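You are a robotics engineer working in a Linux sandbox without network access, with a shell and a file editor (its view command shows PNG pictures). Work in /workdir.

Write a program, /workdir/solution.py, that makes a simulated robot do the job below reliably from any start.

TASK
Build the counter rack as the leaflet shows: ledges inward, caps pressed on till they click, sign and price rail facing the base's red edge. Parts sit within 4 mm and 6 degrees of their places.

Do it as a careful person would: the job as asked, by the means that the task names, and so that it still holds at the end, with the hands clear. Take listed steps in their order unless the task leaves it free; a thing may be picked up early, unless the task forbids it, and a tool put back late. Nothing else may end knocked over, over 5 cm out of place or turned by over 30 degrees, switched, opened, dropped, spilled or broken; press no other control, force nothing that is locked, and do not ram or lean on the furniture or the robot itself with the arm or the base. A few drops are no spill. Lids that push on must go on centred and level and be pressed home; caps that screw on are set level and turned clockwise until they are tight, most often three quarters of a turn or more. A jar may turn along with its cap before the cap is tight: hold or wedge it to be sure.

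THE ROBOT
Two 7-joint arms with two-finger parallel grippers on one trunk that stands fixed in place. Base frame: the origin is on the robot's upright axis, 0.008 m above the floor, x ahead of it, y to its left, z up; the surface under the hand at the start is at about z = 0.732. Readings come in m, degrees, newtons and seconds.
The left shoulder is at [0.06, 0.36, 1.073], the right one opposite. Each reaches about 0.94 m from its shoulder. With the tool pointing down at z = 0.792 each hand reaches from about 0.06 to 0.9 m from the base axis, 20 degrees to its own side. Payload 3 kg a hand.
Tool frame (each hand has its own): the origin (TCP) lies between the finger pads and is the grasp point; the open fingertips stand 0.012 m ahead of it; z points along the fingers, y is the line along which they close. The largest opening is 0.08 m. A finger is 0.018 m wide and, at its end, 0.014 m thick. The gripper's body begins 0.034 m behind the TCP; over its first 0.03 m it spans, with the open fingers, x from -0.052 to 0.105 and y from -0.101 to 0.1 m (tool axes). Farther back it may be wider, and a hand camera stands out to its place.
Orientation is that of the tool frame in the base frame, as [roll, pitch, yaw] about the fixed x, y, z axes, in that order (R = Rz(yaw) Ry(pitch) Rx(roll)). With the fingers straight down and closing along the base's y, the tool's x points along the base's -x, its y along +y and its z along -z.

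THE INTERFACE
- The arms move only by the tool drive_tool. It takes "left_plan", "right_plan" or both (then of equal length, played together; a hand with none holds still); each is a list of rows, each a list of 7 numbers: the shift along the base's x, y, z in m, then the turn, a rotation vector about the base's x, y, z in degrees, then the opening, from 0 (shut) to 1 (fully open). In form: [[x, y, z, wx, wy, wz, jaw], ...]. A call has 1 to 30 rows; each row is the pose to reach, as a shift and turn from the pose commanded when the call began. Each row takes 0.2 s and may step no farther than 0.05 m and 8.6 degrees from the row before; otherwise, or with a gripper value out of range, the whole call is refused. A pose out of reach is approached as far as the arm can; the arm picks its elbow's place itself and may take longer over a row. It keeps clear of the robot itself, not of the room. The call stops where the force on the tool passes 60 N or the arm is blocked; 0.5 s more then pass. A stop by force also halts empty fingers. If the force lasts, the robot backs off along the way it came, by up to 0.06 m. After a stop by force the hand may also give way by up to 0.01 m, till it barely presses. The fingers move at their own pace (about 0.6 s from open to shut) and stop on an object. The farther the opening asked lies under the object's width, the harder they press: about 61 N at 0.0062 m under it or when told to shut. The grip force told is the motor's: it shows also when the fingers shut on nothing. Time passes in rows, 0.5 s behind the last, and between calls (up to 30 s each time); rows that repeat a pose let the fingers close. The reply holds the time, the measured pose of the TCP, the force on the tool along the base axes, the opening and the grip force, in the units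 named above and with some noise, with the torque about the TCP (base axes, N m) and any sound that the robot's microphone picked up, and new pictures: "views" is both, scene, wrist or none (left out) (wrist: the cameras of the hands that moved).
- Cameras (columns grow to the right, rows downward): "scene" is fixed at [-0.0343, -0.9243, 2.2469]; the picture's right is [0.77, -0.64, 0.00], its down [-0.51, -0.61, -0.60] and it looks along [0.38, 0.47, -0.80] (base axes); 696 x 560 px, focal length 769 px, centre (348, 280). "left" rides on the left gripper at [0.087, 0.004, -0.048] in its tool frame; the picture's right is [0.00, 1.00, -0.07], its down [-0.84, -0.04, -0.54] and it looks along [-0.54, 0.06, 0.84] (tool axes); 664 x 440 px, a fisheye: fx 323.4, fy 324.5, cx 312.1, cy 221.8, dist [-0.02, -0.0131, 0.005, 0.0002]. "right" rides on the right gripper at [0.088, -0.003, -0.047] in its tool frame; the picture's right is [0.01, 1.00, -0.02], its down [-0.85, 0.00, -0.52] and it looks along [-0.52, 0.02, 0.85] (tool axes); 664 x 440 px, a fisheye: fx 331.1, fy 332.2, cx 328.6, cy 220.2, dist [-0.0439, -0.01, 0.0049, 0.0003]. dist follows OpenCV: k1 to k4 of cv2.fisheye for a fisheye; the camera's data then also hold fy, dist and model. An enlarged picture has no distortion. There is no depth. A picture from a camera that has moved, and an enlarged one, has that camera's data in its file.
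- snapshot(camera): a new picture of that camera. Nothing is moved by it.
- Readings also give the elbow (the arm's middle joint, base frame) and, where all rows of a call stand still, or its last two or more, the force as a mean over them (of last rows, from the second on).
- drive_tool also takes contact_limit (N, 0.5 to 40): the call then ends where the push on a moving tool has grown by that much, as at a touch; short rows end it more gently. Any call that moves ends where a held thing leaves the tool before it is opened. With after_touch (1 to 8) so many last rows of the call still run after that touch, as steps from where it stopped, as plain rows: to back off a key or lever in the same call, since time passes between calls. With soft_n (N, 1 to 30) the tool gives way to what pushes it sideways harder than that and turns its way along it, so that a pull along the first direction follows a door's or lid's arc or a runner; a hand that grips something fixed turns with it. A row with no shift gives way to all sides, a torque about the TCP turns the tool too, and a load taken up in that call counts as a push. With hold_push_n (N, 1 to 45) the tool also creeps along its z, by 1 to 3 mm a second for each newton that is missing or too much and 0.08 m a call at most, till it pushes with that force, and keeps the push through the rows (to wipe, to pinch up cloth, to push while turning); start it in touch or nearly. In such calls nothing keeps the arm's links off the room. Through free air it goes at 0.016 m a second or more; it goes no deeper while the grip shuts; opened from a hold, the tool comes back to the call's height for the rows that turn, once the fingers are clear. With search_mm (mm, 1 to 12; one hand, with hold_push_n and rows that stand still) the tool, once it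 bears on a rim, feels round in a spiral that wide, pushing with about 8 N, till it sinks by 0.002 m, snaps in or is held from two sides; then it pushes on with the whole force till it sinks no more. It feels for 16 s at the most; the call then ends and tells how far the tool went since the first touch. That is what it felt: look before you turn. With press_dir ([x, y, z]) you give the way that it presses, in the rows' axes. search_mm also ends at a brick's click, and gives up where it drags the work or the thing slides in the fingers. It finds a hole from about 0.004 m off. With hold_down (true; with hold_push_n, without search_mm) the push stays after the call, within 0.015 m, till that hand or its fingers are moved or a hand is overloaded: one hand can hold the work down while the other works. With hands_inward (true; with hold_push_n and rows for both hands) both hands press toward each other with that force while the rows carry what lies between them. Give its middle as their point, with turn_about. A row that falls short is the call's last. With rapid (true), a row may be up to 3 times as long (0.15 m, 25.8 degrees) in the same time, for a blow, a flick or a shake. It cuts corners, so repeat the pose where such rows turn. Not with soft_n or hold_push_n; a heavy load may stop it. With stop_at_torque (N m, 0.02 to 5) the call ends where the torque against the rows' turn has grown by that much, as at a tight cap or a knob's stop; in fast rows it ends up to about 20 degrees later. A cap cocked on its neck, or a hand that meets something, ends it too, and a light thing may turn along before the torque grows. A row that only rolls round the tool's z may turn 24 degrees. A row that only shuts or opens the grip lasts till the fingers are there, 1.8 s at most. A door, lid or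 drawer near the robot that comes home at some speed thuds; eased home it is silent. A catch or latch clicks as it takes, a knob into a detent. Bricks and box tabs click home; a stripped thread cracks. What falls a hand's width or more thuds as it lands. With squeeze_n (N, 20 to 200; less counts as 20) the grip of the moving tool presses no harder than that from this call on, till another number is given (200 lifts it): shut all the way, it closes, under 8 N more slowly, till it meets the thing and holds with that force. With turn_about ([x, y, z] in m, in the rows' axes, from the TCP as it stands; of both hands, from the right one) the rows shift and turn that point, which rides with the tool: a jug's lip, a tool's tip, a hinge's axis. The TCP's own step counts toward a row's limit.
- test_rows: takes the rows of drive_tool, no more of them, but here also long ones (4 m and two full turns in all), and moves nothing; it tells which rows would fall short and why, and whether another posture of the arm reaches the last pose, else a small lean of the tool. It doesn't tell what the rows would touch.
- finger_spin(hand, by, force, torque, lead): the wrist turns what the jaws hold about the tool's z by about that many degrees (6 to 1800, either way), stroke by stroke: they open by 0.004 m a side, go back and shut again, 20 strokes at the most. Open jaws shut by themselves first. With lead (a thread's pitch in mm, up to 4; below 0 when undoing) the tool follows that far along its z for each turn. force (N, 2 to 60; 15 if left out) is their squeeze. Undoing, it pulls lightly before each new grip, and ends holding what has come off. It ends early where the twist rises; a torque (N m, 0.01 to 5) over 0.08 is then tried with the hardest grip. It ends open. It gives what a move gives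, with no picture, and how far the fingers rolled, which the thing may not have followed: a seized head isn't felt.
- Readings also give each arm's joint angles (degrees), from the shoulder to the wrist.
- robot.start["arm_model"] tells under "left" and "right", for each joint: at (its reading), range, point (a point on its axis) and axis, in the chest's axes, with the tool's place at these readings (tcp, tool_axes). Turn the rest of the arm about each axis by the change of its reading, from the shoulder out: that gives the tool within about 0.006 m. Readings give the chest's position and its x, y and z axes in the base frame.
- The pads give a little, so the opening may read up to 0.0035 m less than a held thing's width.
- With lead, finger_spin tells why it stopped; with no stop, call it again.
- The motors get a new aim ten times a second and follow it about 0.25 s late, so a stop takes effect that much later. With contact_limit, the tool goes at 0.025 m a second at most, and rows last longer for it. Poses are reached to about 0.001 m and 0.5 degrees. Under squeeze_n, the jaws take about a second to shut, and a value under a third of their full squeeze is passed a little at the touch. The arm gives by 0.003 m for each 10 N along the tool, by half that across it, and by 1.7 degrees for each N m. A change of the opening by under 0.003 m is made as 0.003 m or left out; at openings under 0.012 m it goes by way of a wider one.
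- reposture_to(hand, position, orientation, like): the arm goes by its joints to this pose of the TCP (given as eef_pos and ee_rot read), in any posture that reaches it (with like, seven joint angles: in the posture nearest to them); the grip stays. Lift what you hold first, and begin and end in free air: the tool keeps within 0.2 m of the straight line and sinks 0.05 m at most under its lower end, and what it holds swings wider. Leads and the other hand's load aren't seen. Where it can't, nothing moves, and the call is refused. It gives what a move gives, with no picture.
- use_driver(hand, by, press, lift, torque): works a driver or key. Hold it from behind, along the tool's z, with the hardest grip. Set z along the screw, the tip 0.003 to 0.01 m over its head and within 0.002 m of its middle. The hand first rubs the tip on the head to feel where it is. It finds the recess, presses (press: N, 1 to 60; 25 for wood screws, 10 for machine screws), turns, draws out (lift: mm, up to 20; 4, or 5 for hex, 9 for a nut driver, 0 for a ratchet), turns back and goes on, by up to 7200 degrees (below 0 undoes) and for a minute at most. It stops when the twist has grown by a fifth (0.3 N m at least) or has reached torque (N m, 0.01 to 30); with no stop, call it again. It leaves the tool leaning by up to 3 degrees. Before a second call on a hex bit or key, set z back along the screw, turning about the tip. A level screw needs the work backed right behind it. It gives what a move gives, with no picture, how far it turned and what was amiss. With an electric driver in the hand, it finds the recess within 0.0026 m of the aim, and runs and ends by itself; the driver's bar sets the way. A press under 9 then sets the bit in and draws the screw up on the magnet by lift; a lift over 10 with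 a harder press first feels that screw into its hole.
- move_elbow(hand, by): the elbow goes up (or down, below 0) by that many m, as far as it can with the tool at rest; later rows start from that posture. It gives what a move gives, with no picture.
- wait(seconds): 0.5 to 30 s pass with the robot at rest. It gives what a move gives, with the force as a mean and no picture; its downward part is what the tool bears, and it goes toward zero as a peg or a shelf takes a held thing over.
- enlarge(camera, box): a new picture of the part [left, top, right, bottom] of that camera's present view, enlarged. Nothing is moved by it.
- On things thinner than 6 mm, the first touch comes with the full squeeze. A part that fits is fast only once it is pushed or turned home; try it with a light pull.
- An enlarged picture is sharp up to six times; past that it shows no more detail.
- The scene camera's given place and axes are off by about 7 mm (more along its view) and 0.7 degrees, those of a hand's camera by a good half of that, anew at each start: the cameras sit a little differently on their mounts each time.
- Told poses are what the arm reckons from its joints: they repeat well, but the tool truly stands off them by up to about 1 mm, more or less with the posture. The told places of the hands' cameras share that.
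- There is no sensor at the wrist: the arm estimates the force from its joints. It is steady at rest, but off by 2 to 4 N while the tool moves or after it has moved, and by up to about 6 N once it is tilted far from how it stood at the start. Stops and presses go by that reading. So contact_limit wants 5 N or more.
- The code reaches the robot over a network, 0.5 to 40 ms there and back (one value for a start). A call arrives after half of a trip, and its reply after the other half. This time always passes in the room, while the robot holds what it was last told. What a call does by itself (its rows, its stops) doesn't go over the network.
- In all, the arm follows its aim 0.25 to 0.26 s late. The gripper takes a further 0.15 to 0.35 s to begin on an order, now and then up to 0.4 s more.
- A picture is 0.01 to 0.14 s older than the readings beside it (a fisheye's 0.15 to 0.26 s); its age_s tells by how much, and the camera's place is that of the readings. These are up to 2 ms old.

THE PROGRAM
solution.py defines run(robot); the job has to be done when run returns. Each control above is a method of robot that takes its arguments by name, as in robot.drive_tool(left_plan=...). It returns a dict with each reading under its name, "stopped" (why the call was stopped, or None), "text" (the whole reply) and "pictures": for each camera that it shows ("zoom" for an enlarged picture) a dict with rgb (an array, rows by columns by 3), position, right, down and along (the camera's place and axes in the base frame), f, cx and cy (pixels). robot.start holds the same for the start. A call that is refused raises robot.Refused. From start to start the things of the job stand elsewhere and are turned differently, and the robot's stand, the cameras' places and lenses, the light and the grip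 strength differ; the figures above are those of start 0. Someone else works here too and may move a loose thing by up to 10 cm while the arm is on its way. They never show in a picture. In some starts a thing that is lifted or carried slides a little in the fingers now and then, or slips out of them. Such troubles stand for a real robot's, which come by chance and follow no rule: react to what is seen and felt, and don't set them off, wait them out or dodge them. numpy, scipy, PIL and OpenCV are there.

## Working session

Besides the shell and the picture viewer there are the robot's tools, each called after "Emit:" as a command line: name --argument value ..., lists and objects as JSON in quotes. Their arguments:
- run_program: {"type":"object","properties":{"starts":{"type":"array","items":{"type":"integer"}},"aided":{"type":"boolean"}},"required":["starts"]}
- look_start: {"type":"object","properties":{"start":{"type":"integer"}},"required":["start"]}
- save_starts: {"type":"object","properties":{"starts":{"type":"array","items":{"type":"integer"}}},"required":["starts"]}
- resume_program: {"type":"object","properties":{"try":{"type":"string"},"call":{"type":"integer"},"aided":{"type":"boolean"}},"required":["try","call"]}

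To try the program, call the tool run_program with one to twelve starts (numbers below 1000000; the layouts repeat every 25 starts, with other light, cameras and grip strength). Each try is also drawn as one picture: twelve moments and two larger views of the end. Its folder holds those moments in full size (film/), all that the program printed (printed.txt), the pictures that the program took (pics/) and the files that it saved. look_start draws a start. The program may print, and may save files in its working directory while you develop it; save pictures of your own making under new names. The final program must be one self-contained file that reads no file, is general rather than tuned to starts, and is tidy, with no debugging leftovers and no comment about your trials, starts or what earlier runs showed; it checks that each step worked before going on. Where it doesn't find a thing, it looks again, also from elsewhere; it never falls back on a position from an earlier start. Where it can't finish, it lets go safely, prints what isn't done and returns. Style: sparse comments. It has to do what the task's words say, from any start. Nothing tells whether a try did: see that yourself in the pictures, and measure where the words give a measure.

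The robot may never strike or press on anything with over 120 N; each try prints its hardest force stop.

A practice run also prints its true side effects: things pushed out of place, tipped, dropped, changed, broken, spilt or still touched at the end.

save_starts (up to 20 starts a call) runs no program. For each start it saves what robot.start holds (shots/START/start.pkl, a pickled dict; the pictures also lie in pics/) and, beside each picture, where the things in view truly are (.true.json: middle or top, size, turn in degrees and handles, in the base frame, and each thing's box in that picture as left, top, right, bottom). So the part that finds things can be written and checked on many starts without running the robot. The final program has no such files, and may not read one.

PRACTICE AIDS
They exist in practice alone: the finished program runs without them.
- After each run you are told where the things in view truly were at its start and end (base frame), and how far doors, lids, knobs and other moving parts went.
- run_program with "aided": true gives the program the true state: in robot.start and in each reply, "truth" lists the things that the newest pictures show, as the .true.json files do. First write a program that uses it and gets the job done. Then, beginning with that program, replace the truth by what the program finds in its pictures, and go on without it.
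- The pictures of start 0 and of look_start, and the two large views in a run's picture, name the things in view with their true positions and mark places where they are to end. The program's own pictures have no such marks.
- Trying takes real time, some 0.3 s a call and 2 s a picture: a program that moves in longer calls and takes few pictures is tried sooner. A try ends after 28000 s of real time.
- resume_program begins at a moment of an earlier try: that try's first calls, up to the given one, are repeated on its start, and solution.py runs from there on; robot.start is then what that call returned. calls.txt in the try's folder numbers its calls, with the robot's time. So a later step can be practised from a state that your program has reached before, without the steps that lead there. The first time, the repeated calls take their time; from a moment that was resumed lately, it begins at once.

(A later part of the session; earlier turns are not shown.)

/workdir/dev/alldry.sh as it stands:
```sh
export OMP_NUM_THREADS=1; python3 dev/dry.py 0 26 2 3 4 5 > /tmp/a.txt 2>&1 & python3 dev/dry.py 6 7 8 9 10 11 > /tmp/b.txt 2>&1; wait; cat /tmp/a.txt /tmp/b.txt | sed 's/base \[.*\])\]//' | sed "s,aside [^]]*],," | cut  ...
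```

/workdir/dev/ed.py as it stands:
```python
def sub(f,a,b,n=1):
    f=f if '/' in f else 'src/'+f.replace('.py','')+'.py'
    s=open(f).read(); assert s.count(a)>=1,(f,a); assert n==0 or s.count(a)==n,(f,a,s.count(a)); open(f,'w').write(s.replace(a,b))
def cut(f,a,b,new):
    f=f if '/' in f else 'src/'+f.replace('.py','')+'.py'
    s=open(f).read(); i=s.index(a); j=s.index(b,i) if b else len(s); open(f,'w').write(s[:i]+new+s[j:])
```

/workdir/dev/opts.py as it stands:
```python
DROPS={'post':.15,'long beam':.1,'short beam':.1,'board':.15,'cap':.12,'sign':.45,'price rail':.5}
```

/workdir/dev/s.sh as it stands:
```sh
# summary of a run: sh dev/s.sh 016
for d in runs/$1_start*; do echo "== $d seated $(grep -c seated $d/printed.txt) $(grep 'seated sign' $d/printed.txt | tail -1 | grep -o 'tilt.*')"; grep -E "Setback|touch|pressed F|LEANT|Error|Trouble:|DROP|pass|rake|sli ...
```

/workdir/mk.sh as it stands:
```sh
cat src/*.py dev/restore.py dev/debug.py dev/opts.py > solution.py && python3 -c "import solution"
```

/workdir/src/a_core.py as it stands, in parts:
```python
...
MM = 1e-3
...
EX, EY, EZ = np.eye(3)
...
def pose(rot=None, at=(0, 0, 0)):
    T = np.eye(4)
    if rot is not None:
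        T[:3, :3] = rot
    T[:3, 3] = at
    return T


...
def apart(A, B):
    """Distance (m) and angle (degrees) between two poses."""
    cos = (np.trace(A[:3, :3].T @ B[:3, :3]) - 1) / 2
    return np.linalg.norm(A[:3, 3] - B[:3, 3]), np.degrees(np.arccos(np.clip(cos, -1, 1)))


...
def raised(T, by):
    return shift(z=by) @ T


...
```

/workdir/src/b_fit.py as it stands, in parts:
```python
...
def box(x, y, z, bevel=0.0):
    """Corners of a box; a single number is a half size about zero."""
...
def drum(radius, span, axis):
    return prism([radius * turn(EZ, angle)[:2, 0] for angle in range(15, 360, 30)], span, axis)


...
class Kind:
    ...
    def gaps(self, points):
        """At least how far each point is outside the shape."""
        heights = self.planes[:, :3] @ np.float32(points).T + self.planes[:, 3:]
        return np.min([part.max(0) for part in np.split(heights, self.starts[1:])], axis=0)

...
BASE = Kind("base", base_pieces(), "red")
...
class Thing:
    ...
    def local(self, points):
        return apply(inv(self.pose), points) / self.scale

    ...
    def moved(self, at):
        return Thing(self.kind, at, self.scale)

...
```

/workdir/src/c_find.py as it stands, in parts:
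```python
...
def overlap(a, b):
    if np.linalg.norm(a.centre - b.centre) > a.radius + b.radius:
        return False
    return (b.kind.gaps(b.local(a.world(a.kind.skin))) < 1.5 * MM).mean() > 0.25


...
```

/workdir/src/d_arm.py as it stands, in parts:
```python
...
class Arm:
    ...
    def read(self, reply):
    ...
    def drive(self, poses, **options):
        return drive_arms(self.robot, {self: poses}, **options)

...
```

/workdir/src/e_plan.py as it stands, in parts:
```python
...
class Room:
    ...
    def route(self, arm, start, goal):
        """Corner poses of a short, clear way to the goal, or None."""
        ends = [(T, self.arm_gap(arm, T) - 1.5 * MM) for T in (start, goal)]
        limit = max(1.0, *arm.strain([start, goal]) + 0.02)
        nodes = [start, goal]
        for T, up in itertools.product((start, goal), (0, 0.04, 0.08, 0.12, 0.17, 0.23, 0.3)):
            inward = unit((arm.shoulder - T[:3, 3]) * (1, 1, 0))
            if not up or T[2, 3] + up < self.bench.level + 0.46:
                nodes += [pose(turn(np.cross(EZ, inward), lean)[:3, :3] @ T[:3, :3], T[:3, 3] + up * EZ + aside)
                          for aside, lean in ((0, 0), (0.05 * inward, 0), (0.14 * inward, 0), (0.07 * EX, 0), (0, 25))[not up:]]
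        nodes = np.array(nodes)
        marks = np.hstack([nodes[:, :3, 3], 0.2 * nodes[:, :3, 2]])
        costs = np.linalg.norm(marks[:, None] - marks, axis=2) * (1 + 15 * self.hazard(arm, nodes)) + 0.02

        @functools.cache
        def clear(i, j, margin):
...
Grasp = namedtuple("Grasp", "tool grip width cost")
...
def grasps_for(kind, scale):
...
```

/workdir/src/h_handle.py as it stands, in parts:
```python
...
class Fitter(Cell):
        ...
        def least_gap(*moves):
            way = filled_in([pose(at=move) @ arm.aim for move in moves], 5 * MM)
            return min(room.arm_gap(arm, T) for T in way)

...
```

```bash
cd /workdir && cat src/f_rack.py; grep -n "#" solution.py
```

```text
# ---------------------------------------------------------------- the rack

SIDES = ("right", "rear", "left", "front")


class Seat:
    """A part's place in the rack. The way in is given as (outward, upward) in mm, and ends where it is let go."""

    def __init__(self, name, kind, place, steps):
        self.name, self.kind, self.place, self.steps = name, kind, place, steps
        self.thing, self.tilt = None, 0.0

    def way(self, symmetry):
        return [self.place() @ shift(0, -out * MM, up * MM) @ symmetry for out, up in self.steps]

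    def nearest(self, thing):
        return min((self.place() @ symmetry for symmetry in self.kind.symmetries), key=lambda T: apart(T, thing.pose)[1])

    def holds(self, thing):
        place = thing.moved(self.nearest(thing))
        return np.linalg.norm(thing.centre - place.centre) < 3.5 * MM and apart(thing.pose, place.pose)[1] < 6


class Rack:
    """The leaflet's steps, each a list of seats that are filled from one kind of part."""

    def __init__(self, base):
        self.base, fill = base, functools.partial
        way = [(0, 60), (0, 36), (0, 0)]
        self.posts = [Seat(f"post {k + 1}", POST, fill(base.frame, 70 * i, 115 * j, 12, 90 * k), way)
                      for k, (i, j) in enumerate(CORNERS)]
        self.steps = [self.posts]
        # Between the short sides' posts the hand gets only just deep enough to start a beam in its pockets.
        shy = np.interp(base.scale, (0.97, 1.02), (8, 11))
        for tier, height in zip(("lower", "upper"), TIERS):
            beams = []
            for k, side in enumerate(SIDES):
                kind, out, drop = (LONG, 16, 0) if k % 2 else (SHORT, 35, shy)
                way = [(out, 150), (out, 23), (0, 23), (0, drop)] if tier == "lower" else [(0, 65), (0, 42), (0, 0)]
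                beams.append(Seat(f"{tier} {side} beam", kind, fill(self.beam_place, k, height), way))
            way = [(0, up) for up in ((150, 130, 108, 18, 0) if tier == "lower" else (60, 39, 0))]
            self.steps += [beams[0::2], beams[1::2], [Seat(f"{tier} board", BOARD, fill(self.board_place, height), way)]]
        way = [(0, 45), (0, 19), (0, 0)]
        self.carriers, (self.top_board,) = self.steps[-2:]
        self.steps += [[Seat(f"cap {k + 1}", CAP, fill(self.place_on, post, 166), [(0, 45), (0, 14), (0, 0)])
                        for k, post in enumerate(self.posts)],
                       [Seat("sign", SIGN, fill(self.place_on, beams[1], 11.6, 180), way)],
                       [Seat("price rail", RAIL, fill(self.place_on, beams[3], 11.6), way)]]
        self.seats = sum(self.steps, [])
        self.sign = self.seats[-2]

    @staticmethod
    def place_on(seat, height, yaw=0):
        return seat.thing.frame(z=height, yaw=yaw)

    def beam_place(self, k, height):
        a, b = (self.place_on(self.posts[n % 4], height + 20)[:3, 3] for n in (k, k + 1))
        return upright(*(a + b)[:2] / 2, self.base.frame(z=12 + height)[2, 3], np.degrees(np.arctan2(*(b - a)[1::-1])))

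    def board_place(self, height):
        rear, front = (self.beam_place(k, height + 3) for k in (1, 3))
        return upright(*(rear + front)[:3, 3] / 2, yaw_of(rear) + wrap(yaw_of(front) - yaw_of(rear), 180) / 2)

    @property
    def things(self):
        return [self.base, *(seat.thing for seat in self.seats if seat.thing)]

    @property
    def corners(self):
        return np.concatenate([thing.corners for thing in self.things])

    def open_seats(self):
        """The empty seats of the first step that is not complete."""
        return next(filter(None, ([seat for seat in step if not seat.thing] for step in self.steps)), [])

    def bears_nothing(self, seat):
        """Whether no later step rests on the seat's part."""
        step = next(k for k, step in enumerate(self.steps) if seat in step)
        return seat.kind in (CAP, SIGN) or not any(later.thing for later in sum(self.steps[step + 1:], []))

    def track(self, views, others, slack=3 * MM):
        """Fits the rack as one body; returns how well the views bear it out."""
        frame = self.things[:5]
        motion = fit_together(views, frame, np.array([1, 1, 0, 0, 0, 0.5]) * slack / MM, others, slack, self.base.pose)
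        for thing in self.things[5:]:
            thing.pose = motion @ thing.pose
        return support(views, frame, others)

    def register(self, view, others):
        """Corrects the aim of a distant camera by the rack that it shows."""
        copies = [thing.moved(thing.pose) for thing in self.things]
        others = [other for other in others if other not in self.things] + copies[5:]
        view.pose = inv(fit_together([view], copies[:5], (0, 0, 0, 0.2, 0.2, 0), others, 3 * MM, view.pose)) @ view.pose

    def take_up_play(self, views, others):
        """Fits how the posts lean in their sockets and the top beams in their pockets."""
        for seat in self.posts:
            if seat.thing:
                fit_pose(views, seat.thing, (0, 0, 0, 0.2, 0.2, 0.4), others, 2 * MM, seat.thing.frame(z=15))
        # The board on their ledges tips the beams inward as far as the pockets allow.
        for seat in self.carriers if self.top_board.thing else []:
            seat.thing.pose = seat.place() @ shift(z=5 * MM) @ turn(EX, -3.5) @ shift(z=-5 * MM)
            fit_pose(views, seat.thing, (0.5, 0.5, 0, 0, 0, 0.1), others, 2 * MM)


def finished_rack(base):
    rack = Rack(base)
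    for seat in rack.seats:
        seat.thing = Thing(seat.kind, seat.place(), base.scale)
    return rack
26:# ---------------------------------------------------------------- poses
91:# ---------------------------------------------------------------- cameras
220:# ---------------------------------------------------------------- shapes
377:# The right arm's last links about their common joint, grown for the elbow's sway; the left arm mirrors them.
432:# ---------------------------------------------------------------- fitting shapes to pictures
575:# ---------------------------------------------------------------- finding things
786:# ---------------------------------------------------------------- calibration
895:# ---------------------------------------------------------------- finding things that lie anyhow
1042:# ---------------------------------------------------------------- arms
1302:# ---------------------------------------------------------------- planning
1394:# tool: where the tool goes, in the thing's frame. grip: the thing in the tool's frame once the pads have squared it.
1606:# ---------------------------------------------------------------- the rack
1638:        # Between the short sides' posts the hand gets only just deep enough to start a beam in its pockets.
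1705:        # The board on their ledges tips the beams inward as far as the pockets allow.
1718:# ---------------------------------------------------------------- moving about and keeping stock
1720:# Where a hand looks (x, y to its own side, height over the bench), from how far, and its yaw and pitch.
1978:# ---------------------------------------------------------------- handling
2048:        # A leaning grip swings the thing's foot aside, and its stand with it: bring both back first.
2144:                # Down here the posts hide too much of a beam to tell how it has slid.
2153:            # The force reading drifts, so a first touch may be false.
2330:# ---------------------------------------------------------------- the job
```

```bash
cd /workdir && grep -nE '^.{124,}$' src/*.py | grep -v '#D$' ; grep -n "light" src/c_find.py | head -3; grep -n "\.part\b" src/*.py dev/*.py | cut -c1-150
```

```text
src/b_fit.py:162:FOREARM = Kind("forearm", [np.concatenate([drum(66, (-66, 136), 1), drum(68, (260, 380), 2), box(40, (0, 122), (0, 150))])])
src/e_plan.py:69:                          for aside, lean in ((0, 0), (0.05 * inward, 0), (0.14 * inward, 0), (0.07 * EX, 0), (0, 25))[not up:]]
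src/e_plan.py:189:            found.append(Grasp(tool, inv(tool), width, cost + abs(aside) / 0.03 + lean / 30 + abs(yaw) * (0.03 + 4 * width)))
src/e_plan.py:271:        return np.where((strain < 0.5) & (upward < 0.15), strain + (1 + upward) ** 2 + 0.5 * (1 + arm.side * sideways), np.inf)
src/g_cell.py:187:            if new_worth > max(worth + 0.1, 0.78) and not any(overlap(new, twin) for twin in others if twin.kind is new.kind):
src/h_handle.py:65:                if least_gap(up * lift, up * lift + out) > -0.5 * MM and least_gap(0.4 * lift + out, 0.2 * EZ + out) > 6 * MM:
src/h_handle.py:138:        worth, best = best_fit(views, [thing.moved(thing.pose)], (play, 0.25, play, 0.25, play, 0.25), others, 2.5 * MM, tool)
src/h_handle.py:198:        while not arm.heard_click and arm.force[2] < 52 and (top - arm.pose)[2, 3] < 8 * MM and apart(top, arm.aim)[0] < 0.055:
src/h_handle.py:336:            places += [pose(T[:3, :3], (*spot, self.bench.level - outline[:, 2].min())) for spot in spots[gaps.min(1) > clearance]]
src/j_job.py:91:            grasps = [grasp for grasp in grasps_for(BASE, self.scale) if arm.side * base.pose[1, :3] @ grasp.tool[:3, 3] > 0]
src/j_job.py:172:        chosen = [plans[pair] for pair in zip(*linear_sum_assignment(costs)) if pair in plans and plans[pair][0] < self.dear]
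13:        red, blue, light = np.moveaxis(colour, -1, 0)
14:        redder, bluer, lighter = np.moveaxis(colour - wood_colour(colour[::6, ::6]), -1, 0)
22:            "black": lambda: neutral * ramp(lighter, -0.15, -0.45),
src/b_fit.py:247:        self.edge, self.part, self.local, points = edge[keep], part[keep], local[keep], points[keep]
dev/meas.py:54:            return np.concatenate([m.shifts(apply(Ts[i],C[E[m.edge,0]]*(1-m.part[:,None])+C[E[m.edge,1]]*m.part[:,None])) for i,m in pa
```

```bash
cd /workdir && export OMP_NUM_THREADS=1 && python3 - <<'E'
exec(open('dev/ed.py').read())
sub('c_find','red, blue, light = ','red, blue, _ = ')
sub('b_fit','self.edge, self.part, self.local, points = edge[keep], part[keep], local[keep]','self.edge, self.local, points = edge[keep], local[keep]')
sub('b_fit','drum(68, (260, 380), 2), box(40','drum(68, (260, 380), 2),\n                                           box(40')
sub('e_plan','''            if not up or T[2, 3] + up''','''            ways = (0, 0), (0.05 * inward, 0), (0.14 * inward, 0), (0.07 * EX, 0), (0, 25)
            if not up or T[2, 3] + up''')
sub('e_plan','((0, 0), (0.05 * inward, 0), (0.14 * inward, 0), (0.07 * EX, 0), (0, 25))[not up:]','ways[not up:]')
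sub('e_plan','''            found.append(Grasp(tool, inv(tool), width, cost + abs(aside) / 0.03 + lean / 30 + abs(yaw) * (0.03 + 4 * width)))''','''            cost += abs(aside) / 0.03 + lean / 30 + abs(yaw) * (0.03 + 4 * width)
            found.append(Grasp(tool, inv(tool), width, cost))''')
sub('e_plan','''        return np.where((strain < 0.5) & (upward < 0.15), strain + (1 + upward) ** 2 + 0.5 * (1 + arm.side * sideways), np.inf)''','''        cost = strain + (1 + upward) ** 2 + 0.5 * (1 + arm.side * sideways)
        return np.where((strain < 0.5) & (upward < 0.15), cost, np.inf)''')
sub('g_cell','''            if new_worth > max(worth + 0.1, 0.78) and not any(overlap(new, twin) for twin in others if twin.kind is new.kind):''','''            taken = any(overlap(new, twin) for twin in others if twin.kind is new.kind)
            if new_worth > max(worth + 0.1, 0.78) and not taken:''')
sub('h_handle','''                if least_gap(up * lift, up * lift + out) > -0.5 * MM and least_gap(0.4 * lift + out, 0.2 * EZ + out) > 6 * MM:
                    return [pose(at=move) @ arm.aim for move in (up * lift, up * lift + out, lift + out)]''','''                moves = up * lift, up * lift + out, lift + out
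                if least_gap(*moves[:2]) > -0.5 * MM and least_gap(0.4 * lift + out, 0.2 * EZ + out) > 6 * MM:
                    return [pose(at=move) @ arm.aim for move in moves]''')
sub('h_handle','[thing.moved(thing.pose)], (play, 0.25, play, 0.25, play, 0.25), others','[thing.moved(thing.pose)], 3 * (play, 0.25), others')
sub('h_handle','''        while not arm.heard_click and arm.force[2] < 52 and (top - arm.pose)[2, 3] < 8 * MM and apart(top, arm.aim)[0] < 0.055:
            if arm.drive([raised(arm.aim, -2.5 * MM)]):
                break
        sunk = (top - arm.pose)[2, 3]
''','''        for _ in range(23):
            sunk = (top - arm.pose)[2, 3]
            if arm.heard_click or arm.force[2] > 52 or sunk > 8 * MM or arm.drive([raised(arm.aim, -2.5 * MM)]):
                break
''')
sub('h_handle','''            places += [pose(T[:3, :3], (*spot, self.bench.level - outline[:, 2].min())) for spot in spots[gaps.min(1) > clearance]]
            costs += list(cost[gaps.min(1) > clearance])''','''            bare = gaps.min(1) > clearance
            places += [pose(T[:3, :3], (*spot, self.bench.level - outline[:, 2].min())) for spot in spots[bare]]
            costs += list(cost[bare])''')
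sub('j_job','''in grasps_for(BASE, self.scale) if arm.side''','''in grasps_for(BASE, self.scale)
                      if arm.side''')
sub('j_job','''        chosen = [plans[pair] for pair in zip(*linear_sum_assignment(costs)) if pair in plans and plans[pair][0] < self.dear]''','''        chosen = [plans[pair] for pair in zip(*linear_sum_assignment(costs)) if plans.get(pair, [np.inf])[0] < self.dear]''')
E
: > dev/opts.py; sh mk.sh; sh dev/alldry.sh | cut -c1-120
```

```text
== 0 cpu 45 moves 685   0.3 rake price rail [-35.92   2.37  -0.  ] [0.86 0.23 0.78] [ 0.34 -0.02 -0.94] [-0.94  0.06 -0.
== 26 cpu 64 moves 804   0.0 rake price rail [-33.78  12.45   0.  ] [0.9  0.39 0.8 ] [ 0.47 -0.17 -0.87] [-0.81  0.3  -0
== 2 cpu 50 moves 743   0.0 take sign left [0.88 0.36 0.78] 0 [ 1.2  -0.97 67.33] [-0.17  0.14 -0.98] take price rail le
== 3 cpu 50 moves 705   0.1 take sign left [0.87 0.35 0.79] 0 [-13.75   0.97  68.79] [ 0.   -0.14 -0.99] take price rail
== 4 cpu 50 moves 787   0.0 take sign left [0.86 0.34 0.79] 0 [-14.16  -0.97  70.65] [ 0.    0.14 -0.99] take price rail
== 5 cpu 45 moves 725   1.2 take sign left [0.85 0.4  0.8 ] 0 [-14.24  -0.49  71.05] [ 0.    0.07 -1.  ] take price rail
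== 6 cpu 58 moves 744   0.0 take sign left [0.86 0.34 0.79] 0 [-13.77  -0.49  68.96] [ 0.    0.07 -1.  ] take price rail
== 7 cpu 41 moves 731   0.0 rake price rail [-35.77  -4.09  -0.  ] [0.88 0.29 0.79] [ 0.34  0.04 -0.94] [-0.93 -0.11 -0.
== 8 cpu 51 moves 681   0.0 rake price rail [-35.99  -0.66  -0.  ] [0.87 0.22 0.79] [ 0.34  0.01 -0.94] [-0.94 -0.02 -0.
== 9 cpu 44 moves 764   0.0 rake price rail [-36.    -0.37  -0.  ] [0.87 0.33 0.79] [ 0.34  0.   -0.94] [0.94 0.01 0.34]
== 10 cpu 48 moves 736   0.0 rake price rail [-30.48  19.16   0.  ] [0.91 0.28 0.79] [ 0.54 -0.34 -0.77] [-0.65  0.41 -0
== 11 cpu 42 moves 744   0.0 rake price rail [-34.19 -11.28  -0.  ] [0.89 0.22 0.8 ] [ 0.47  0.16 -0.87] [-0.82 -0.27 -0
```

Emit:
run_program --starts '[12,13,14,15,16,17,18]'

```text
start 12: the program ran to its end; ended at 1810 s after 1218 calls; force stops 0; side effects: none; picture: runs/035_start12/film.png
truly, at the start (base frame, m): shelf board middle [0.696, 0.385, 0.756], turned -9.0 degrees; yellow header sign middle [0.902, 0.257, 0.789], turned -103.0 degrees; green price rail middle [0.854, 0.267, 0.769], turned -103.0 degrees; shelf board middle [0.684, 0.225, 0.756], turned -4.0 degrees; counter rack base middle [0.76, -0.014, 0.759], turned -81.0 degrees; long beam middle [0.628, -0.05, 0.75], turned -90.0 degrees; long beam middle [0.587, -0.004, 0.75], turned -89.0 degrees; short beam middle [0.778, -0.187, 0.75], turned 10.0 degrees; short beam middle [0.812, -0.254, 0.75], turned 7.0 degrees; short beam middle [0.826, -0.288, 0.75], turned 5.0 degrees; long beam middle [0.627, -0.325, 0.75], turned -81.0 degrees; long beam middle [0.57, -0.347, 0.75], turned -87.0 degrees; short beam middle [0.815, -0.343, 0.75], turned 13.0 degrees;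 rack post middle [0.92, -0.372, 0.836], turned 101.0 degrees; rack post middle [0.869, -0.384, 0.836], turned 14.0 degrees; rack post middle [0.944, -0.427, 0.836], turned 14.0 degrees
truly, at the end (base frame, m): shelf board middle [0.659, -0.028, 0.906], turned -81.0 degrees; yellow header sign middle [0.726, -0.018, 0.931], turned -82.0 degrees; green price rail middle [0.593, -0.038, 0.911], turned -81.0 degrees; shelf board middle [0.661, -0.028, 0.817], turned -82.0 degrees; counter rack base middle [0.66, -0.028, 0.759], turned -81.0 degrees; long beam middle [0.723, -0.02, 0.809], turned 99.0 degrees; long beam middle [0.598, -0.038, 0.809], turned -81.0 degrees; short beam middle [0.644, 0.078, 0.809], turned -171.0 degrees; short beam middle [0.644, 0.078, 0.898], turned -171.0 degrees; short beam middle [0.676, -0.134, 0.809], turned 9.0 degrees; long beam middle [0.723, -0.018, 0.898], turned 99.0 degrees; long beam middle [0.598, -0.038, 0.898], turned -81.0 degrees; short beam middle [0.676, -0.134, 0.898], turned 8.0 degrees; rack post middle [0.707, 0.088, 0.835], turned -171.0 degrees; rack post middle [0.613, -0.145, 0.836], turned 9.0 degrees; rack post middle [0.74, -0.126, 0.835], turned 99.0 degrees
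                                                                                                                                                                                                                                                                                                                                                                                                                                                                                                                                                                                                                                                                                                                                                                                                                                                                                                                                                                                                                                                                                                                                                                                                                                                                                                                                                                                                                                                                                                                                                                                                                                                                                                                                                                                                                                                                                                                                                                                                                                                                                                                                                                                                                                                                                                                                                                                                                                                                                                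                                                                         
real 1613 cpu 242 mem 428

start 13: the program ran to its end; ended at 1411 s after 988 calls; force stops 0; side effects: none; picture: runs/035_start13/film.png
truly, at the start (base frame, m): shelf board middle [0.666, 0.407, 0.764], turned -2.0 degrees; yellow header sign middle [0.887, 0.263, 0.796], turned 95.0 degrees; green price rail middle [0.84, 0.259, 0.777], turned -85.0 degrees; shelf board middle [0.654, 0.226, 0.764], turned -19.0 degrees; counter rack base middle [0.746, -0.04, 0.768], turned -95.0 degrees; long beam middle [0.637, 0.001, 0.759], turned -95.0 degrees; long beam middle [0.557, 0.01, 0.759], turned -89.0 degrees; short beam middle [0.775, -0.216, 0.759], turned 9.0 degrees; short beam middle [0.813, -0.254, 0.759], turned -1.0 degrees; short beam middle [0.807, -0.288, 0.759], turned -1.0 degrees; long beam middle [0.609, -0.343, 0.759], turned -93.0 degrees; long beam middle [0.559, -0.255, 0.759], turned -101.0 degrees; short beam middle [0.833, -0.34, 0.759], turned -8.0 degrees; rack post middle [0.838, -0.446, 0.84], turned 89.0 degrees; rack post middle [0.787, -0.445, 0.84], turned -1.0 degrees; rack post middle [0.846, -0.502, 0.84], turned -1.0 degrees
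truly, at the end (base frame, m): shelf board middle [0.655, -0.025, 0.907], turned -94.0 degrees; yellow header sign middle [0.717, -0.031, 0.93], turned -95.0 degrees; green price rail middle [0.591, -0.019, 0.911], turned -95.0 degrees; shelf board middle [0.656, -0.025, 0.823], turned -95.0 degrees; counter rack base middle [0.655, -0.025, 0.768], turned -95.0 degrees; long beam middle [0.714, -0.03, 0.899], turned 85.0 degrees; long beam middle [0.714, -0.03, 0.815], turned 85.0 degrees; short beam middle [0.663, 0.076, 0.899], turned 175.0 degrees; short beam middle [0.647, -0.126, 0.899], turned -5.0 degrees; short beam middle [0.664, 0.076, 0.815], turned 175.0 degrees; long beam middle [0.595, -0.02, 0.815], turned -95.0 degrees; long beam middle [0.596, -0.02, 0.899], turned -95.0 degrees; short beam middle [0.647, -0.126, 0.815], turned -5.0 degrees; rack post middle [0.724, 0.072, 0.84], turned 175.0 degrees; rack post middle [0.603, 0.082, 0.84], turned -95.0 degrees; rack post middle [0.706, -0.132, 0.84], turned 85.0 degrees
                                                                                                                                                                                                                                                                                                                                                                                                                                                                                                                                                                                                                                                                                                                                                                                                                                                                                                                                                                                                                                                                                                                                                                                                                                                                                                                                                                                               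                                                                                                                                                                                                                                                                                                                                                                                                                                                                                                                                                                                                                                                                                                                                                                                                                                                                                                                                                                                                                                                                                                                                                                          
real 1270 cpu 152 mem 417

start 14: the program ran to its end; ended at 2469 s after 1505 calls; force stops 0; side effects: none; picture: runs/035_start14/film.png
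truly, at the start (base frame, m): shelf board middle [0.62, 0.502, 0.751], turned 20.0 degrees; yellow header sign middle [0.863, 0.39, 0.784], turned -99.0 degrees; green price rail middle [0.814, 0.398, 0.764], turned -99.0 degrees; shelf board middle [0.632, 0.331, 0.751], turned 8.0 degrees; counter rack base middle [0.79, 0.101, 0.754], turned -83.0 degrees; long beam middle [0.65, 0.05, 0.745], turned -84.0 degrees; long beam middle [0.566, 0.086, 0.745], turned -98.0 degrees; short beam middle [0.793, -0.072, 0.745], turned 13.0 degrees; short beam middle [0.814, -0.112, 0.745], turned 13.0 degrees; short beam middle [0.834, -0.167, 0.745], turned 0.0 degrees; long beam middle [0.67, -0.177, 0.745], turned -76.0 degrees; long beam middle [0.608, -0.229, 0.745], turned -67.0 degrees; short beam middle [0.801, -0.219, 0.745], turned 6.0 degrees; rack post middle [0.912, -0.266, 0.832], turned 80.0 degrees; rack post middle [0.858, -0.257, 0.832], turned -10.0 degrees; rack post middle [0.911, -0.327, 0.832], turned -10.0 degrees
truly, at the end (base frame, m): shelf board middle [0.629, 0.05, 0.813], turned 96.0 degrees; yellow header sign middle [0.812, 0.043, 0.738], turned -92.0 degrees; green price rail middle [0.82, 0.397, 0.764], turned -99.0 degrees; shelf board middle [0.629, 0.049, 0.904], turned 97.0 degrees; counter rack base middle [0.629, 0.049, 0.754], turned -83.0 degrees; long beam middle [0.693, 0.056, 0.805], turned 96.0 degrees; long beam middle [0.566, 0.042, 0.895], turned -83.0 degrees; short beam middle [0.617, 0.158, 0.805], turned -174.0 degrees; short beam middle [0.642, -0.059, 0.805], turned 6.0 degrees; short beam middle [0.642, -0.059, 0.895], turned 6.0 degrees; long beam middle [0.565, 0.043, 0.805], turned -83.0 degrees; long beam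 middle [0.693, 0.057, 0.895], turned 97.0 degrees; short beam middle [0.617, 0.157, 0.895], turned -174.0 degrees; rack post middle [0.681, 0.166, 0.832], turned -173.0 degrees; rack post middle [0.552, 0.151, 0.832], turned -83.0 degrees; rack post middle [0.706, -0.053, 0.832], turned 97.0 degrees
                                                                                                                                                                                                                                                                                                                                                                                                                                                                                                                                                                                                                                                                                                                                                                                                                                                                                                                                                                                                                                                                                                                                                                                                                                                                                                                                                                                                                                                                                                                                                                                                                                                                                                                                                                                                                                                                                                                                                                                                                                                                                                                                                                                  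                                                                                                                                                                                                                                                                                                                                                                                       
real 2121 cpu 433 mem 455

start 15: the program ran to its end; ended at 1589 s after 1068 calls; force stops 1, the hardest at 60 N; side effects: none; picture: runs/035_start15/film.png
truly, at the start (base frame, m): shelf board middle [0.717, 0.386, 0.754], turned -4.0 degrees; yellow header sign middle [0.934, 0.215, 0.788], turned -109.0 degrees; green price rail middle [0.885, 0.232, 0.767], turned 71.0 degrees; shelf board middle [0.697, 0.188, 0.754], turned -9.0 degrees; counter rack base middle [0.773, -0.055, 0.757], turned -99.0 degrees; long beam middle [0.615, -0.066, 0.748], turned -78.0 degrees; long beam middle [0.542, -0.073, 0.748], turned -95.0 degrees; short beam middle [0.798, -0.232, 0.748], turned -13.0 degrees; short beam middle [0.786, -0.27, 0.748], turned -10.0 degrees; short beam middle [0.8, -0.322, 0.748], turned 8.0 degrees; long beam middle [0.624, -0.347, 0.748], turned -85.0 degrees; long beam middle [0.557, -0.354, 0.748], turned -83.0 degrees; short beam middle [0.821, -0.368, 0.748], turned -2.0 degrees; rack post middle [0.841, -0.448, 0.837], turned 89.0 degrees; rack post middle [0.786, -0.447, 0.837], turned -1.0 degrees; rack post middle [0.851, -0.51, 0.837], turned -3.0 degrees
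truly, at the end (base frame, m): shelf board middle [0.671, -0.034, 0.818], turned -99.0 degrees; yellow header sign middle [0.739, -0.046, 0.936], turned -99.0 degrees; green price rail middle [0.601, -0.024, 0.915], turned -99.0 degrees; shelf board middle [0.67, -0.036, 0.91], turned 81.0 degrees; counter rack base middle [0.67, -0.035, 0.757], turned -99.0 degrees; long beam middle [0.735, -0.045, 0.809], turned 81.0 degrees; long beam middle [0.606, -0.024, 0.809], turned -99.0 degrees; short beam middle [0.653, -0.145, 0.902], turned -9.0 degrees; short beam middle [0.688, 0.076, 0.809], turned 171.0 degrees; short beam middle [0.653, -0.146, 0.809], turned -9.0 degrees; long beam middle [0.735, -0.046, 0.902], turned 81.0 degrees; long beam middle [0.606, -0.024, 0.902], turned -99.0 degrees; short beam middle [0.687, 0.075, 0.902], turned 170.0 degrees; rack post middle [0.753, 0.066, 0.837], turned 171.0 degrees; rack post middle [0.587, -0.136, 0.837], turned -9.0 degrees; rack post middle [0.719, -0.157, 0.837], turned 81.0 degrees
                                                                                                                                                                                                                                                                                                                                                                                                                                                                                                                                                                                                                                                                                                                                                                                                                                                                                                                                                                                                                                                                                                                                                                                                                                                                                                                                                                                           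                                                                                                                                                                                                                                                                                                                                                                                                                                                                                                                                                                                                                                                                                                                                                                                                                                                                                                                                                                                                                                                                                                                                                                              
real 1421 cpu 180 mem 408

start 16: the program ran to its end; ended at 1448 s after 1017 calls; force stops 0; side effects: none; picture: runs/035_start16/film.png
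truly, at the start (base frame, m): shelf board middle [0.634, 0.491, 0.759], turned 0.0 degrees; yellow header sign middle [0.898, 0.381, 0.792], turned -102.0 degrees; green price rail middle [0.851, 0.391, 0.772], turned 78.0 degrees; shelf board middle [0.642, 0.305, 0.759], turned -3.0 degrees; counter rack base middle [0.762, 0.062, 0.763], turned -80.0 degrees; long beam middle [0.613, 0.045, 0.754], turned -88.0 degrees; long beam middle [0.548, 0.113, 0.754], turned -77.0 degrees; short beam middle [0.776, -0.112, 0.754], turned -3.0 degrees; short beam middle [0.802, -0.153, 0.754], turned 12.0 degrees; short beam middle [0.814, -0.187, 0.754], turned 15.0 degrees; long beam middle [0.644, -0.292, 0.754], turned -74.0 degrees; long beam middle [0.579, -0.202, 0.754], turned -87.0 degrees; short beam middle [0.84, -0.235, 0.754], turned 4.0 degrees; rack post middle [0.838, -0.286, 0.837], turned 104.0 degrees; rack post middle [0.788, -0.299, 0.837], turned 14.0 degrees; rack post middle [0.862, -0.34, 0.837], turned 14.0 degrees
truly, at the end (base frame, m): shelf board middle [0.63, 0.055, 0.82], turned -80.0 degrees; yellow header sign middle [0.695, 0.066, 0.93], turned -80.0 degrees; green price rail middle [0.565, 0.044, 0.911], turned -80.0 degrees; shelf board middle [0.63, 0.055, 0.906], turned -80.0 degrees; counter rack base middle [0.63, 0.055, 0.763], turned -80.0 degrees; long beam middle [0.691, 0.066, 0.812], turned 100.0 degrees; long beam middle [0.569, 0.044, 0.812], turned -80.0 degrees; short beam middle [0.611, 0.159, 0.812], turned -170.0 degrees; short beam middle [0.649, -0.048, 0.898], turned 10.0 degrees; short beam middle [0.649, -0.048, 0.812], turned 10.0 degrees; long beam middle [0.691, 0.066, 0.898], turned 100.0 degrees;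 long beam middle [0.569, 0.045, 0.898], turned -80.0 degrees; short beam middle [0.612, 0.159, 0.898], turned -170.0 degrees; rack post middle [0.55, 0.149, 0.837], turned -80.0 degrees; rack post middle [0.587, -0.06, 0.837], turned 10.0 degrees; rack post middle [0.711, -0.038, 0.837], turned 100.0 degrees
                                                                                                                                                                                                                                                                                                                                                                                                                                                                                                                                                                                                                                                                                                                                                                                                                                                                                                                                                                                                                                                                                                                                                                                                                                                                                                                                                                                                                                                                                                                                                                                                                                                                                                                                                                                                                                                                                                                                                                                                                                                                                                                                                                         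                                                                                                                                                                                                                                                                                                                                                                                                
real 1281 cpu 145 mem 436

start 17: the program ran to its end; ended at 1420 s after 966 calls; force stops 0; side effects: none; picture: runs/035_start17/film.png
truly, at the start (base frame, m): shelf board middle [0.654, 0.478, 0.767], turned 27.0 degrees; yellow header sign middle [0.878, 0.333, 0.8], turned -103.0 degrees; green price rail middle [0.829, 0.345, 0.78], turned -103.0 degrees; shelf board middle [0.658, 0.282, 0.767], turned 11.0 degrees; counter rack base middle [0.768, 0.056, 0.77], turned -82.0 degrees; long beam middle [0.629, 0.018, 0.761], turned -90.0 degrees; long beam middle [0.563, 0.045, 0.761], turned -88.0 degrees; short beam middle [0.813, -0.131, 0.761], turned -10.0 degrees; short beam middle [0.834, -0.173, 0.761], turned -10.0 degrees; short beam middle [0.835, -0.239, 0.761], turned -9.0 degrees; long beam middle [0.638, -0.224, 0.761], turned -90.0 degrees; long beam middle [0.582, -0.23, 0.761], turned -92.0 degrees; short beam middle [0.839, -0.276, 0.761], turned -5.0 degrees; rack post middle [0.85, -0.343, 0.848], turned 73.0 degrees; rack post middle [0.801, -0.322, 0.848], turned -22.0 degrees; rack post middle [0.837, -0.402, 0.848], turned -23.0 degrees
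truly, at the end (base frame, m): shelf board middle [0.65, 0.04, 0.829], turned 98.0 degrees; yellow header sign middle [0.718, 0.049, 0.944], turned -82.0 degrees; green price rail middle [0.582, 0.031, 0.924], turned -82.0 degrees; shelf board middle [0.65, 0.04, 0.919], turned 98.0 degrees; counter rack base middle [0.65, 0.04, 0.77], turned -82.0 degrees; long beam middle [0.714, 0.049, 0.911], turned 98.0 degrees; long beam middle [0.587, 0.032, 0.821], turned -82.0 degrees; short beam middle [0.636, 0.148, 0.911], turned -172.0 degrees; short beam middle [0.665, -0.068, 0.911], turned 8.0 degrees; short beam middle [0.666, -0.068, 0.821], turned 8.0 degrees; long beam middle [0.587, 0.032, 0.911], turned -82.0 degrees; long beam middle [0.714, 0.049, 0.821], turned 98.0 degrees; short beam middle [0.635, 0.148, 0.821], turned -172.0 degrees; rack post middle [0.601, -0.078, 0.848], turned 8.0 degrees; rack post middle [0.73, -0.06, 0.848], turned 98.0 degrees; rack post middle [0.571, 0.14, 0.848], turned -82.0 degrees
                                                                                                                                                                                                                                                                                                                                                                                                                                                                                                                                                                                                                                                                                                                                                                                                                                                                                                                                                                                                                                                                                                                                                                                                                                                                                                                                                                                                             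                                                                                                                                                                                                                                                                                                                                                                                                                                                                                                                                                                                                                                                                                                                                                                                                                                                                                                                                                                                                                                                                                                                                                            
real 1274 cpu 143 mem 409

start 18: the program ran to its end; ended at 1864 s after 1243 calls; force stops 0; side effects: none; picture: runs/035_start18/film.png
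truly, at the start (base frame, m): shelf board middle [0.625, 0.489, 0.752], turned 10.0 degrees; yellow header sign middle [0.863, 0.348, 0.785], turned -89.0 degrees; green price rail middle [0.815, 0.347, 0.765], turned -89.0 degrees; shelf board middle [0.641, 0.259, 0.752], turned 8.0 degrees; counter rack base middle [0.751, 0.04, 0.756], turned -74.0 degrees; long beam middle [0.597, -0.023, 0.747], turned -107.0 degrees; long beam middle [0.551, 0.019, 0.747], turned -90.0 degrees; short beam middle [0.83, -0.111, 0.747], turned 5.0 degrees; short beam middle [0.812, -0.179, 0.747], turned 7.0 degrees; short beam middle [0.816, -0.21, 0.747], turned 10.0 degrees; long beam middle [0.645, -0.276, 0.747], turned -99.0 degrees; long beam middle [0.57, -0.283, 0.747], turned -93.0 degrees; short beam middle [0.774, -0.254, 0.747], turned 8.0 degrees; rack post middle [0.86, -0.297, 0.831], turned 91.0 degrees; rack post middle [0.808, -0.297, 0.831], turned 1.0 degrees; rack post middle [0.871, -0.355, 0.831], turned -1.0 degrees
truly, at the end (base frame, m): shelf board middle [0.654, -0.02, 0.9], turned 106.0 degrees; yellow header sign middle [0.718, -0.002, 0.924], turned -74.0 degrees; green price rail middle [0.591, -0.038, 0.905], turned -74.0 degrees; shelf board middle [0.655, -0.02, 0.813], turned 106.0 degrees; counter rack base middle [0.655, -0.02, 0.756], turned -74.0 degrees; long beam middle [0.715, -0.003, 0.805], turned 106.0 degrees; long beam middle [0.715, -0.003, 0.892], turned 106.0 degrees; short beam middle [0.624, 0.092, 0.892], turned 16.0 degrees; short beam middle [0.625, 0.081, 0.805], turned -164.0 degrees; short beam middle [0.685, -0.121, 0.892], turned 16.0 degrees; long beam middle [0.595, -0.037, 0.805], turned -74.0 degrees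; long beam middle [0.595, -0.037, 0.892], turned -74.0 degrees; short beam middle [0.685, -0.121, 0.805], turned 16.0 degrees; rack post middle [0.686, 0.1, 0.831], turned -164.0 degrees; rack post middle [0.745, -0.105, 0.831], turned 106.0 degrees; rack post middle [0.624, -0.14, 0.831], turned 16.0 degrees
                                                                                                                                                                                                                                                                                                                                                                                                                                                                                                                                                                                                                                                                                                                                                                                                                                                                                                                                                                                                                                                                                                                                                                                                                                                                                                                                                                                                                                                                                                                                                                                                                                                                                                                                                                                                                                                                                                                                                                                                                                                                                                                                                                        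                                                                                                                                                                                                                                                                                                                                                                                                 
real 1569 cpu 187 mem 410
```

```bash
cd /workdir && ls && sh dev/s.sh 035 24
```

```text
data
dev
final.sh
mk.sh
mont.py
pics
runs
shots
solution.py
src
start0
== runs/035_start12 seated 52 tilt 3.8
[306/60] Setback: a post is not where it was
[466/97] Setback: a long beam slipped out of the fingers
[521/110] pass [ 0.64 -0.24  1.07] [-0.36  0.57 -0.74] [ 0.12 -0.77 -0.62] [-20.11   0.   
[531/112]    slid 0.52 0.97 [0.08 0.69]
[951/196]    slid 0.77 0.88 [0.   0.18]
[1002/205] rake price rail [-31.65   7.15  -0.  ] [0.86 0.27 0.79] [ 0.17 -0.04 -0.98] [-0
[1018/207] Setback: a price rail is not where it was
[1113/226] Setback: the fingers missed a price rail
[1218/248] The rack is built.
== runs/035_start13 seated 39 tilt 3.6
[988/203] The rack is built.
== runs/035_start14 seated 110 
[180/35] Setback: a long beam slipped out of the fingers
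[729/148] Setback: a long beam slipped out of the fingers
[1035/202] Setback: a sign slipped out of the fingers
[1078/213] Setback: no hand can take a sign
[1134/225] Setback: the fingers missed a sign
[1175/236] Setback: no hand can take a sign
[1228/248] Setback: the fingers missed a sign
[1269/259] Setback: no hand can take a sign
[1324/271] Setback: the fingers missed a sign
[1365/282] Setback: no hand can take a sign
[1418/294] Setback: the fingers missed a sign
[1459/305] Setback: no hand can take a sign
[1505/316] Not done: sign, price rail
== runs/035_start15 seated 44 tilt 3.7
[816/170] rake price rail [-38.18  12.88   0.  ] [0.9  0.23 0.79] [ 0.47 -0.16 -0.87] [-0.
[873/180] Setback: the fingers missed a price rail
[921/191] rake price rail [-19.73   6.59   0.  ] [0.89 0.23 0.79] [ 0.32 -0.11 -0.94] [-0.
[935/193] Setback: a price rail is not where it was
[1068/219] The rack is built.
== runs/035_start16 seated 51 tilt 3.6
[449/99] Setback: a board is not where it was
[749/166]    slid 0.67 0.78 [-0.02  0.26]
[755/168]    slid 0.69 0.86 [-0.08  0.47]
[878/191] rake price rail [-38.62   8.11   0.  ] [0.87 0.39 0.79] [ 0.17 -0.04 -0.98] [-0.
[892/193] Setback: a price rail is not where it was
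[933/204] rake price rail [-48.02  13.57  -0.  ] [0.88 0.39 0.79] [ 0.48 -0.14 -0.87] [-0.
[1017/221] The rack is built.
== runs/035_start17 seated 54 tilt 3.7
[966/204] The rack is built.
== runs/035_start18 seated 75 tilt 3.7
[322/63] Setback: a post slipped out of the fingers
[376/75] Setback: a post slipped out of the fingers
[440/88] pass [ 0.64 -0.24  0.94] [-0.16  0.62 -0.77] [-0.1  -0.78 -0.61] [  0.     0.   1
[450/90]    slid 0.46 0.94 [0.07 0.68]
[619/124] Setback: a long beam stands otherwise than it seemed
[738/149] Setback: a short beam stands otherwise than it seemed
[853/175] Setback: a long beam stands otherwise than it seemed
[1243/248] The rack is built.
```

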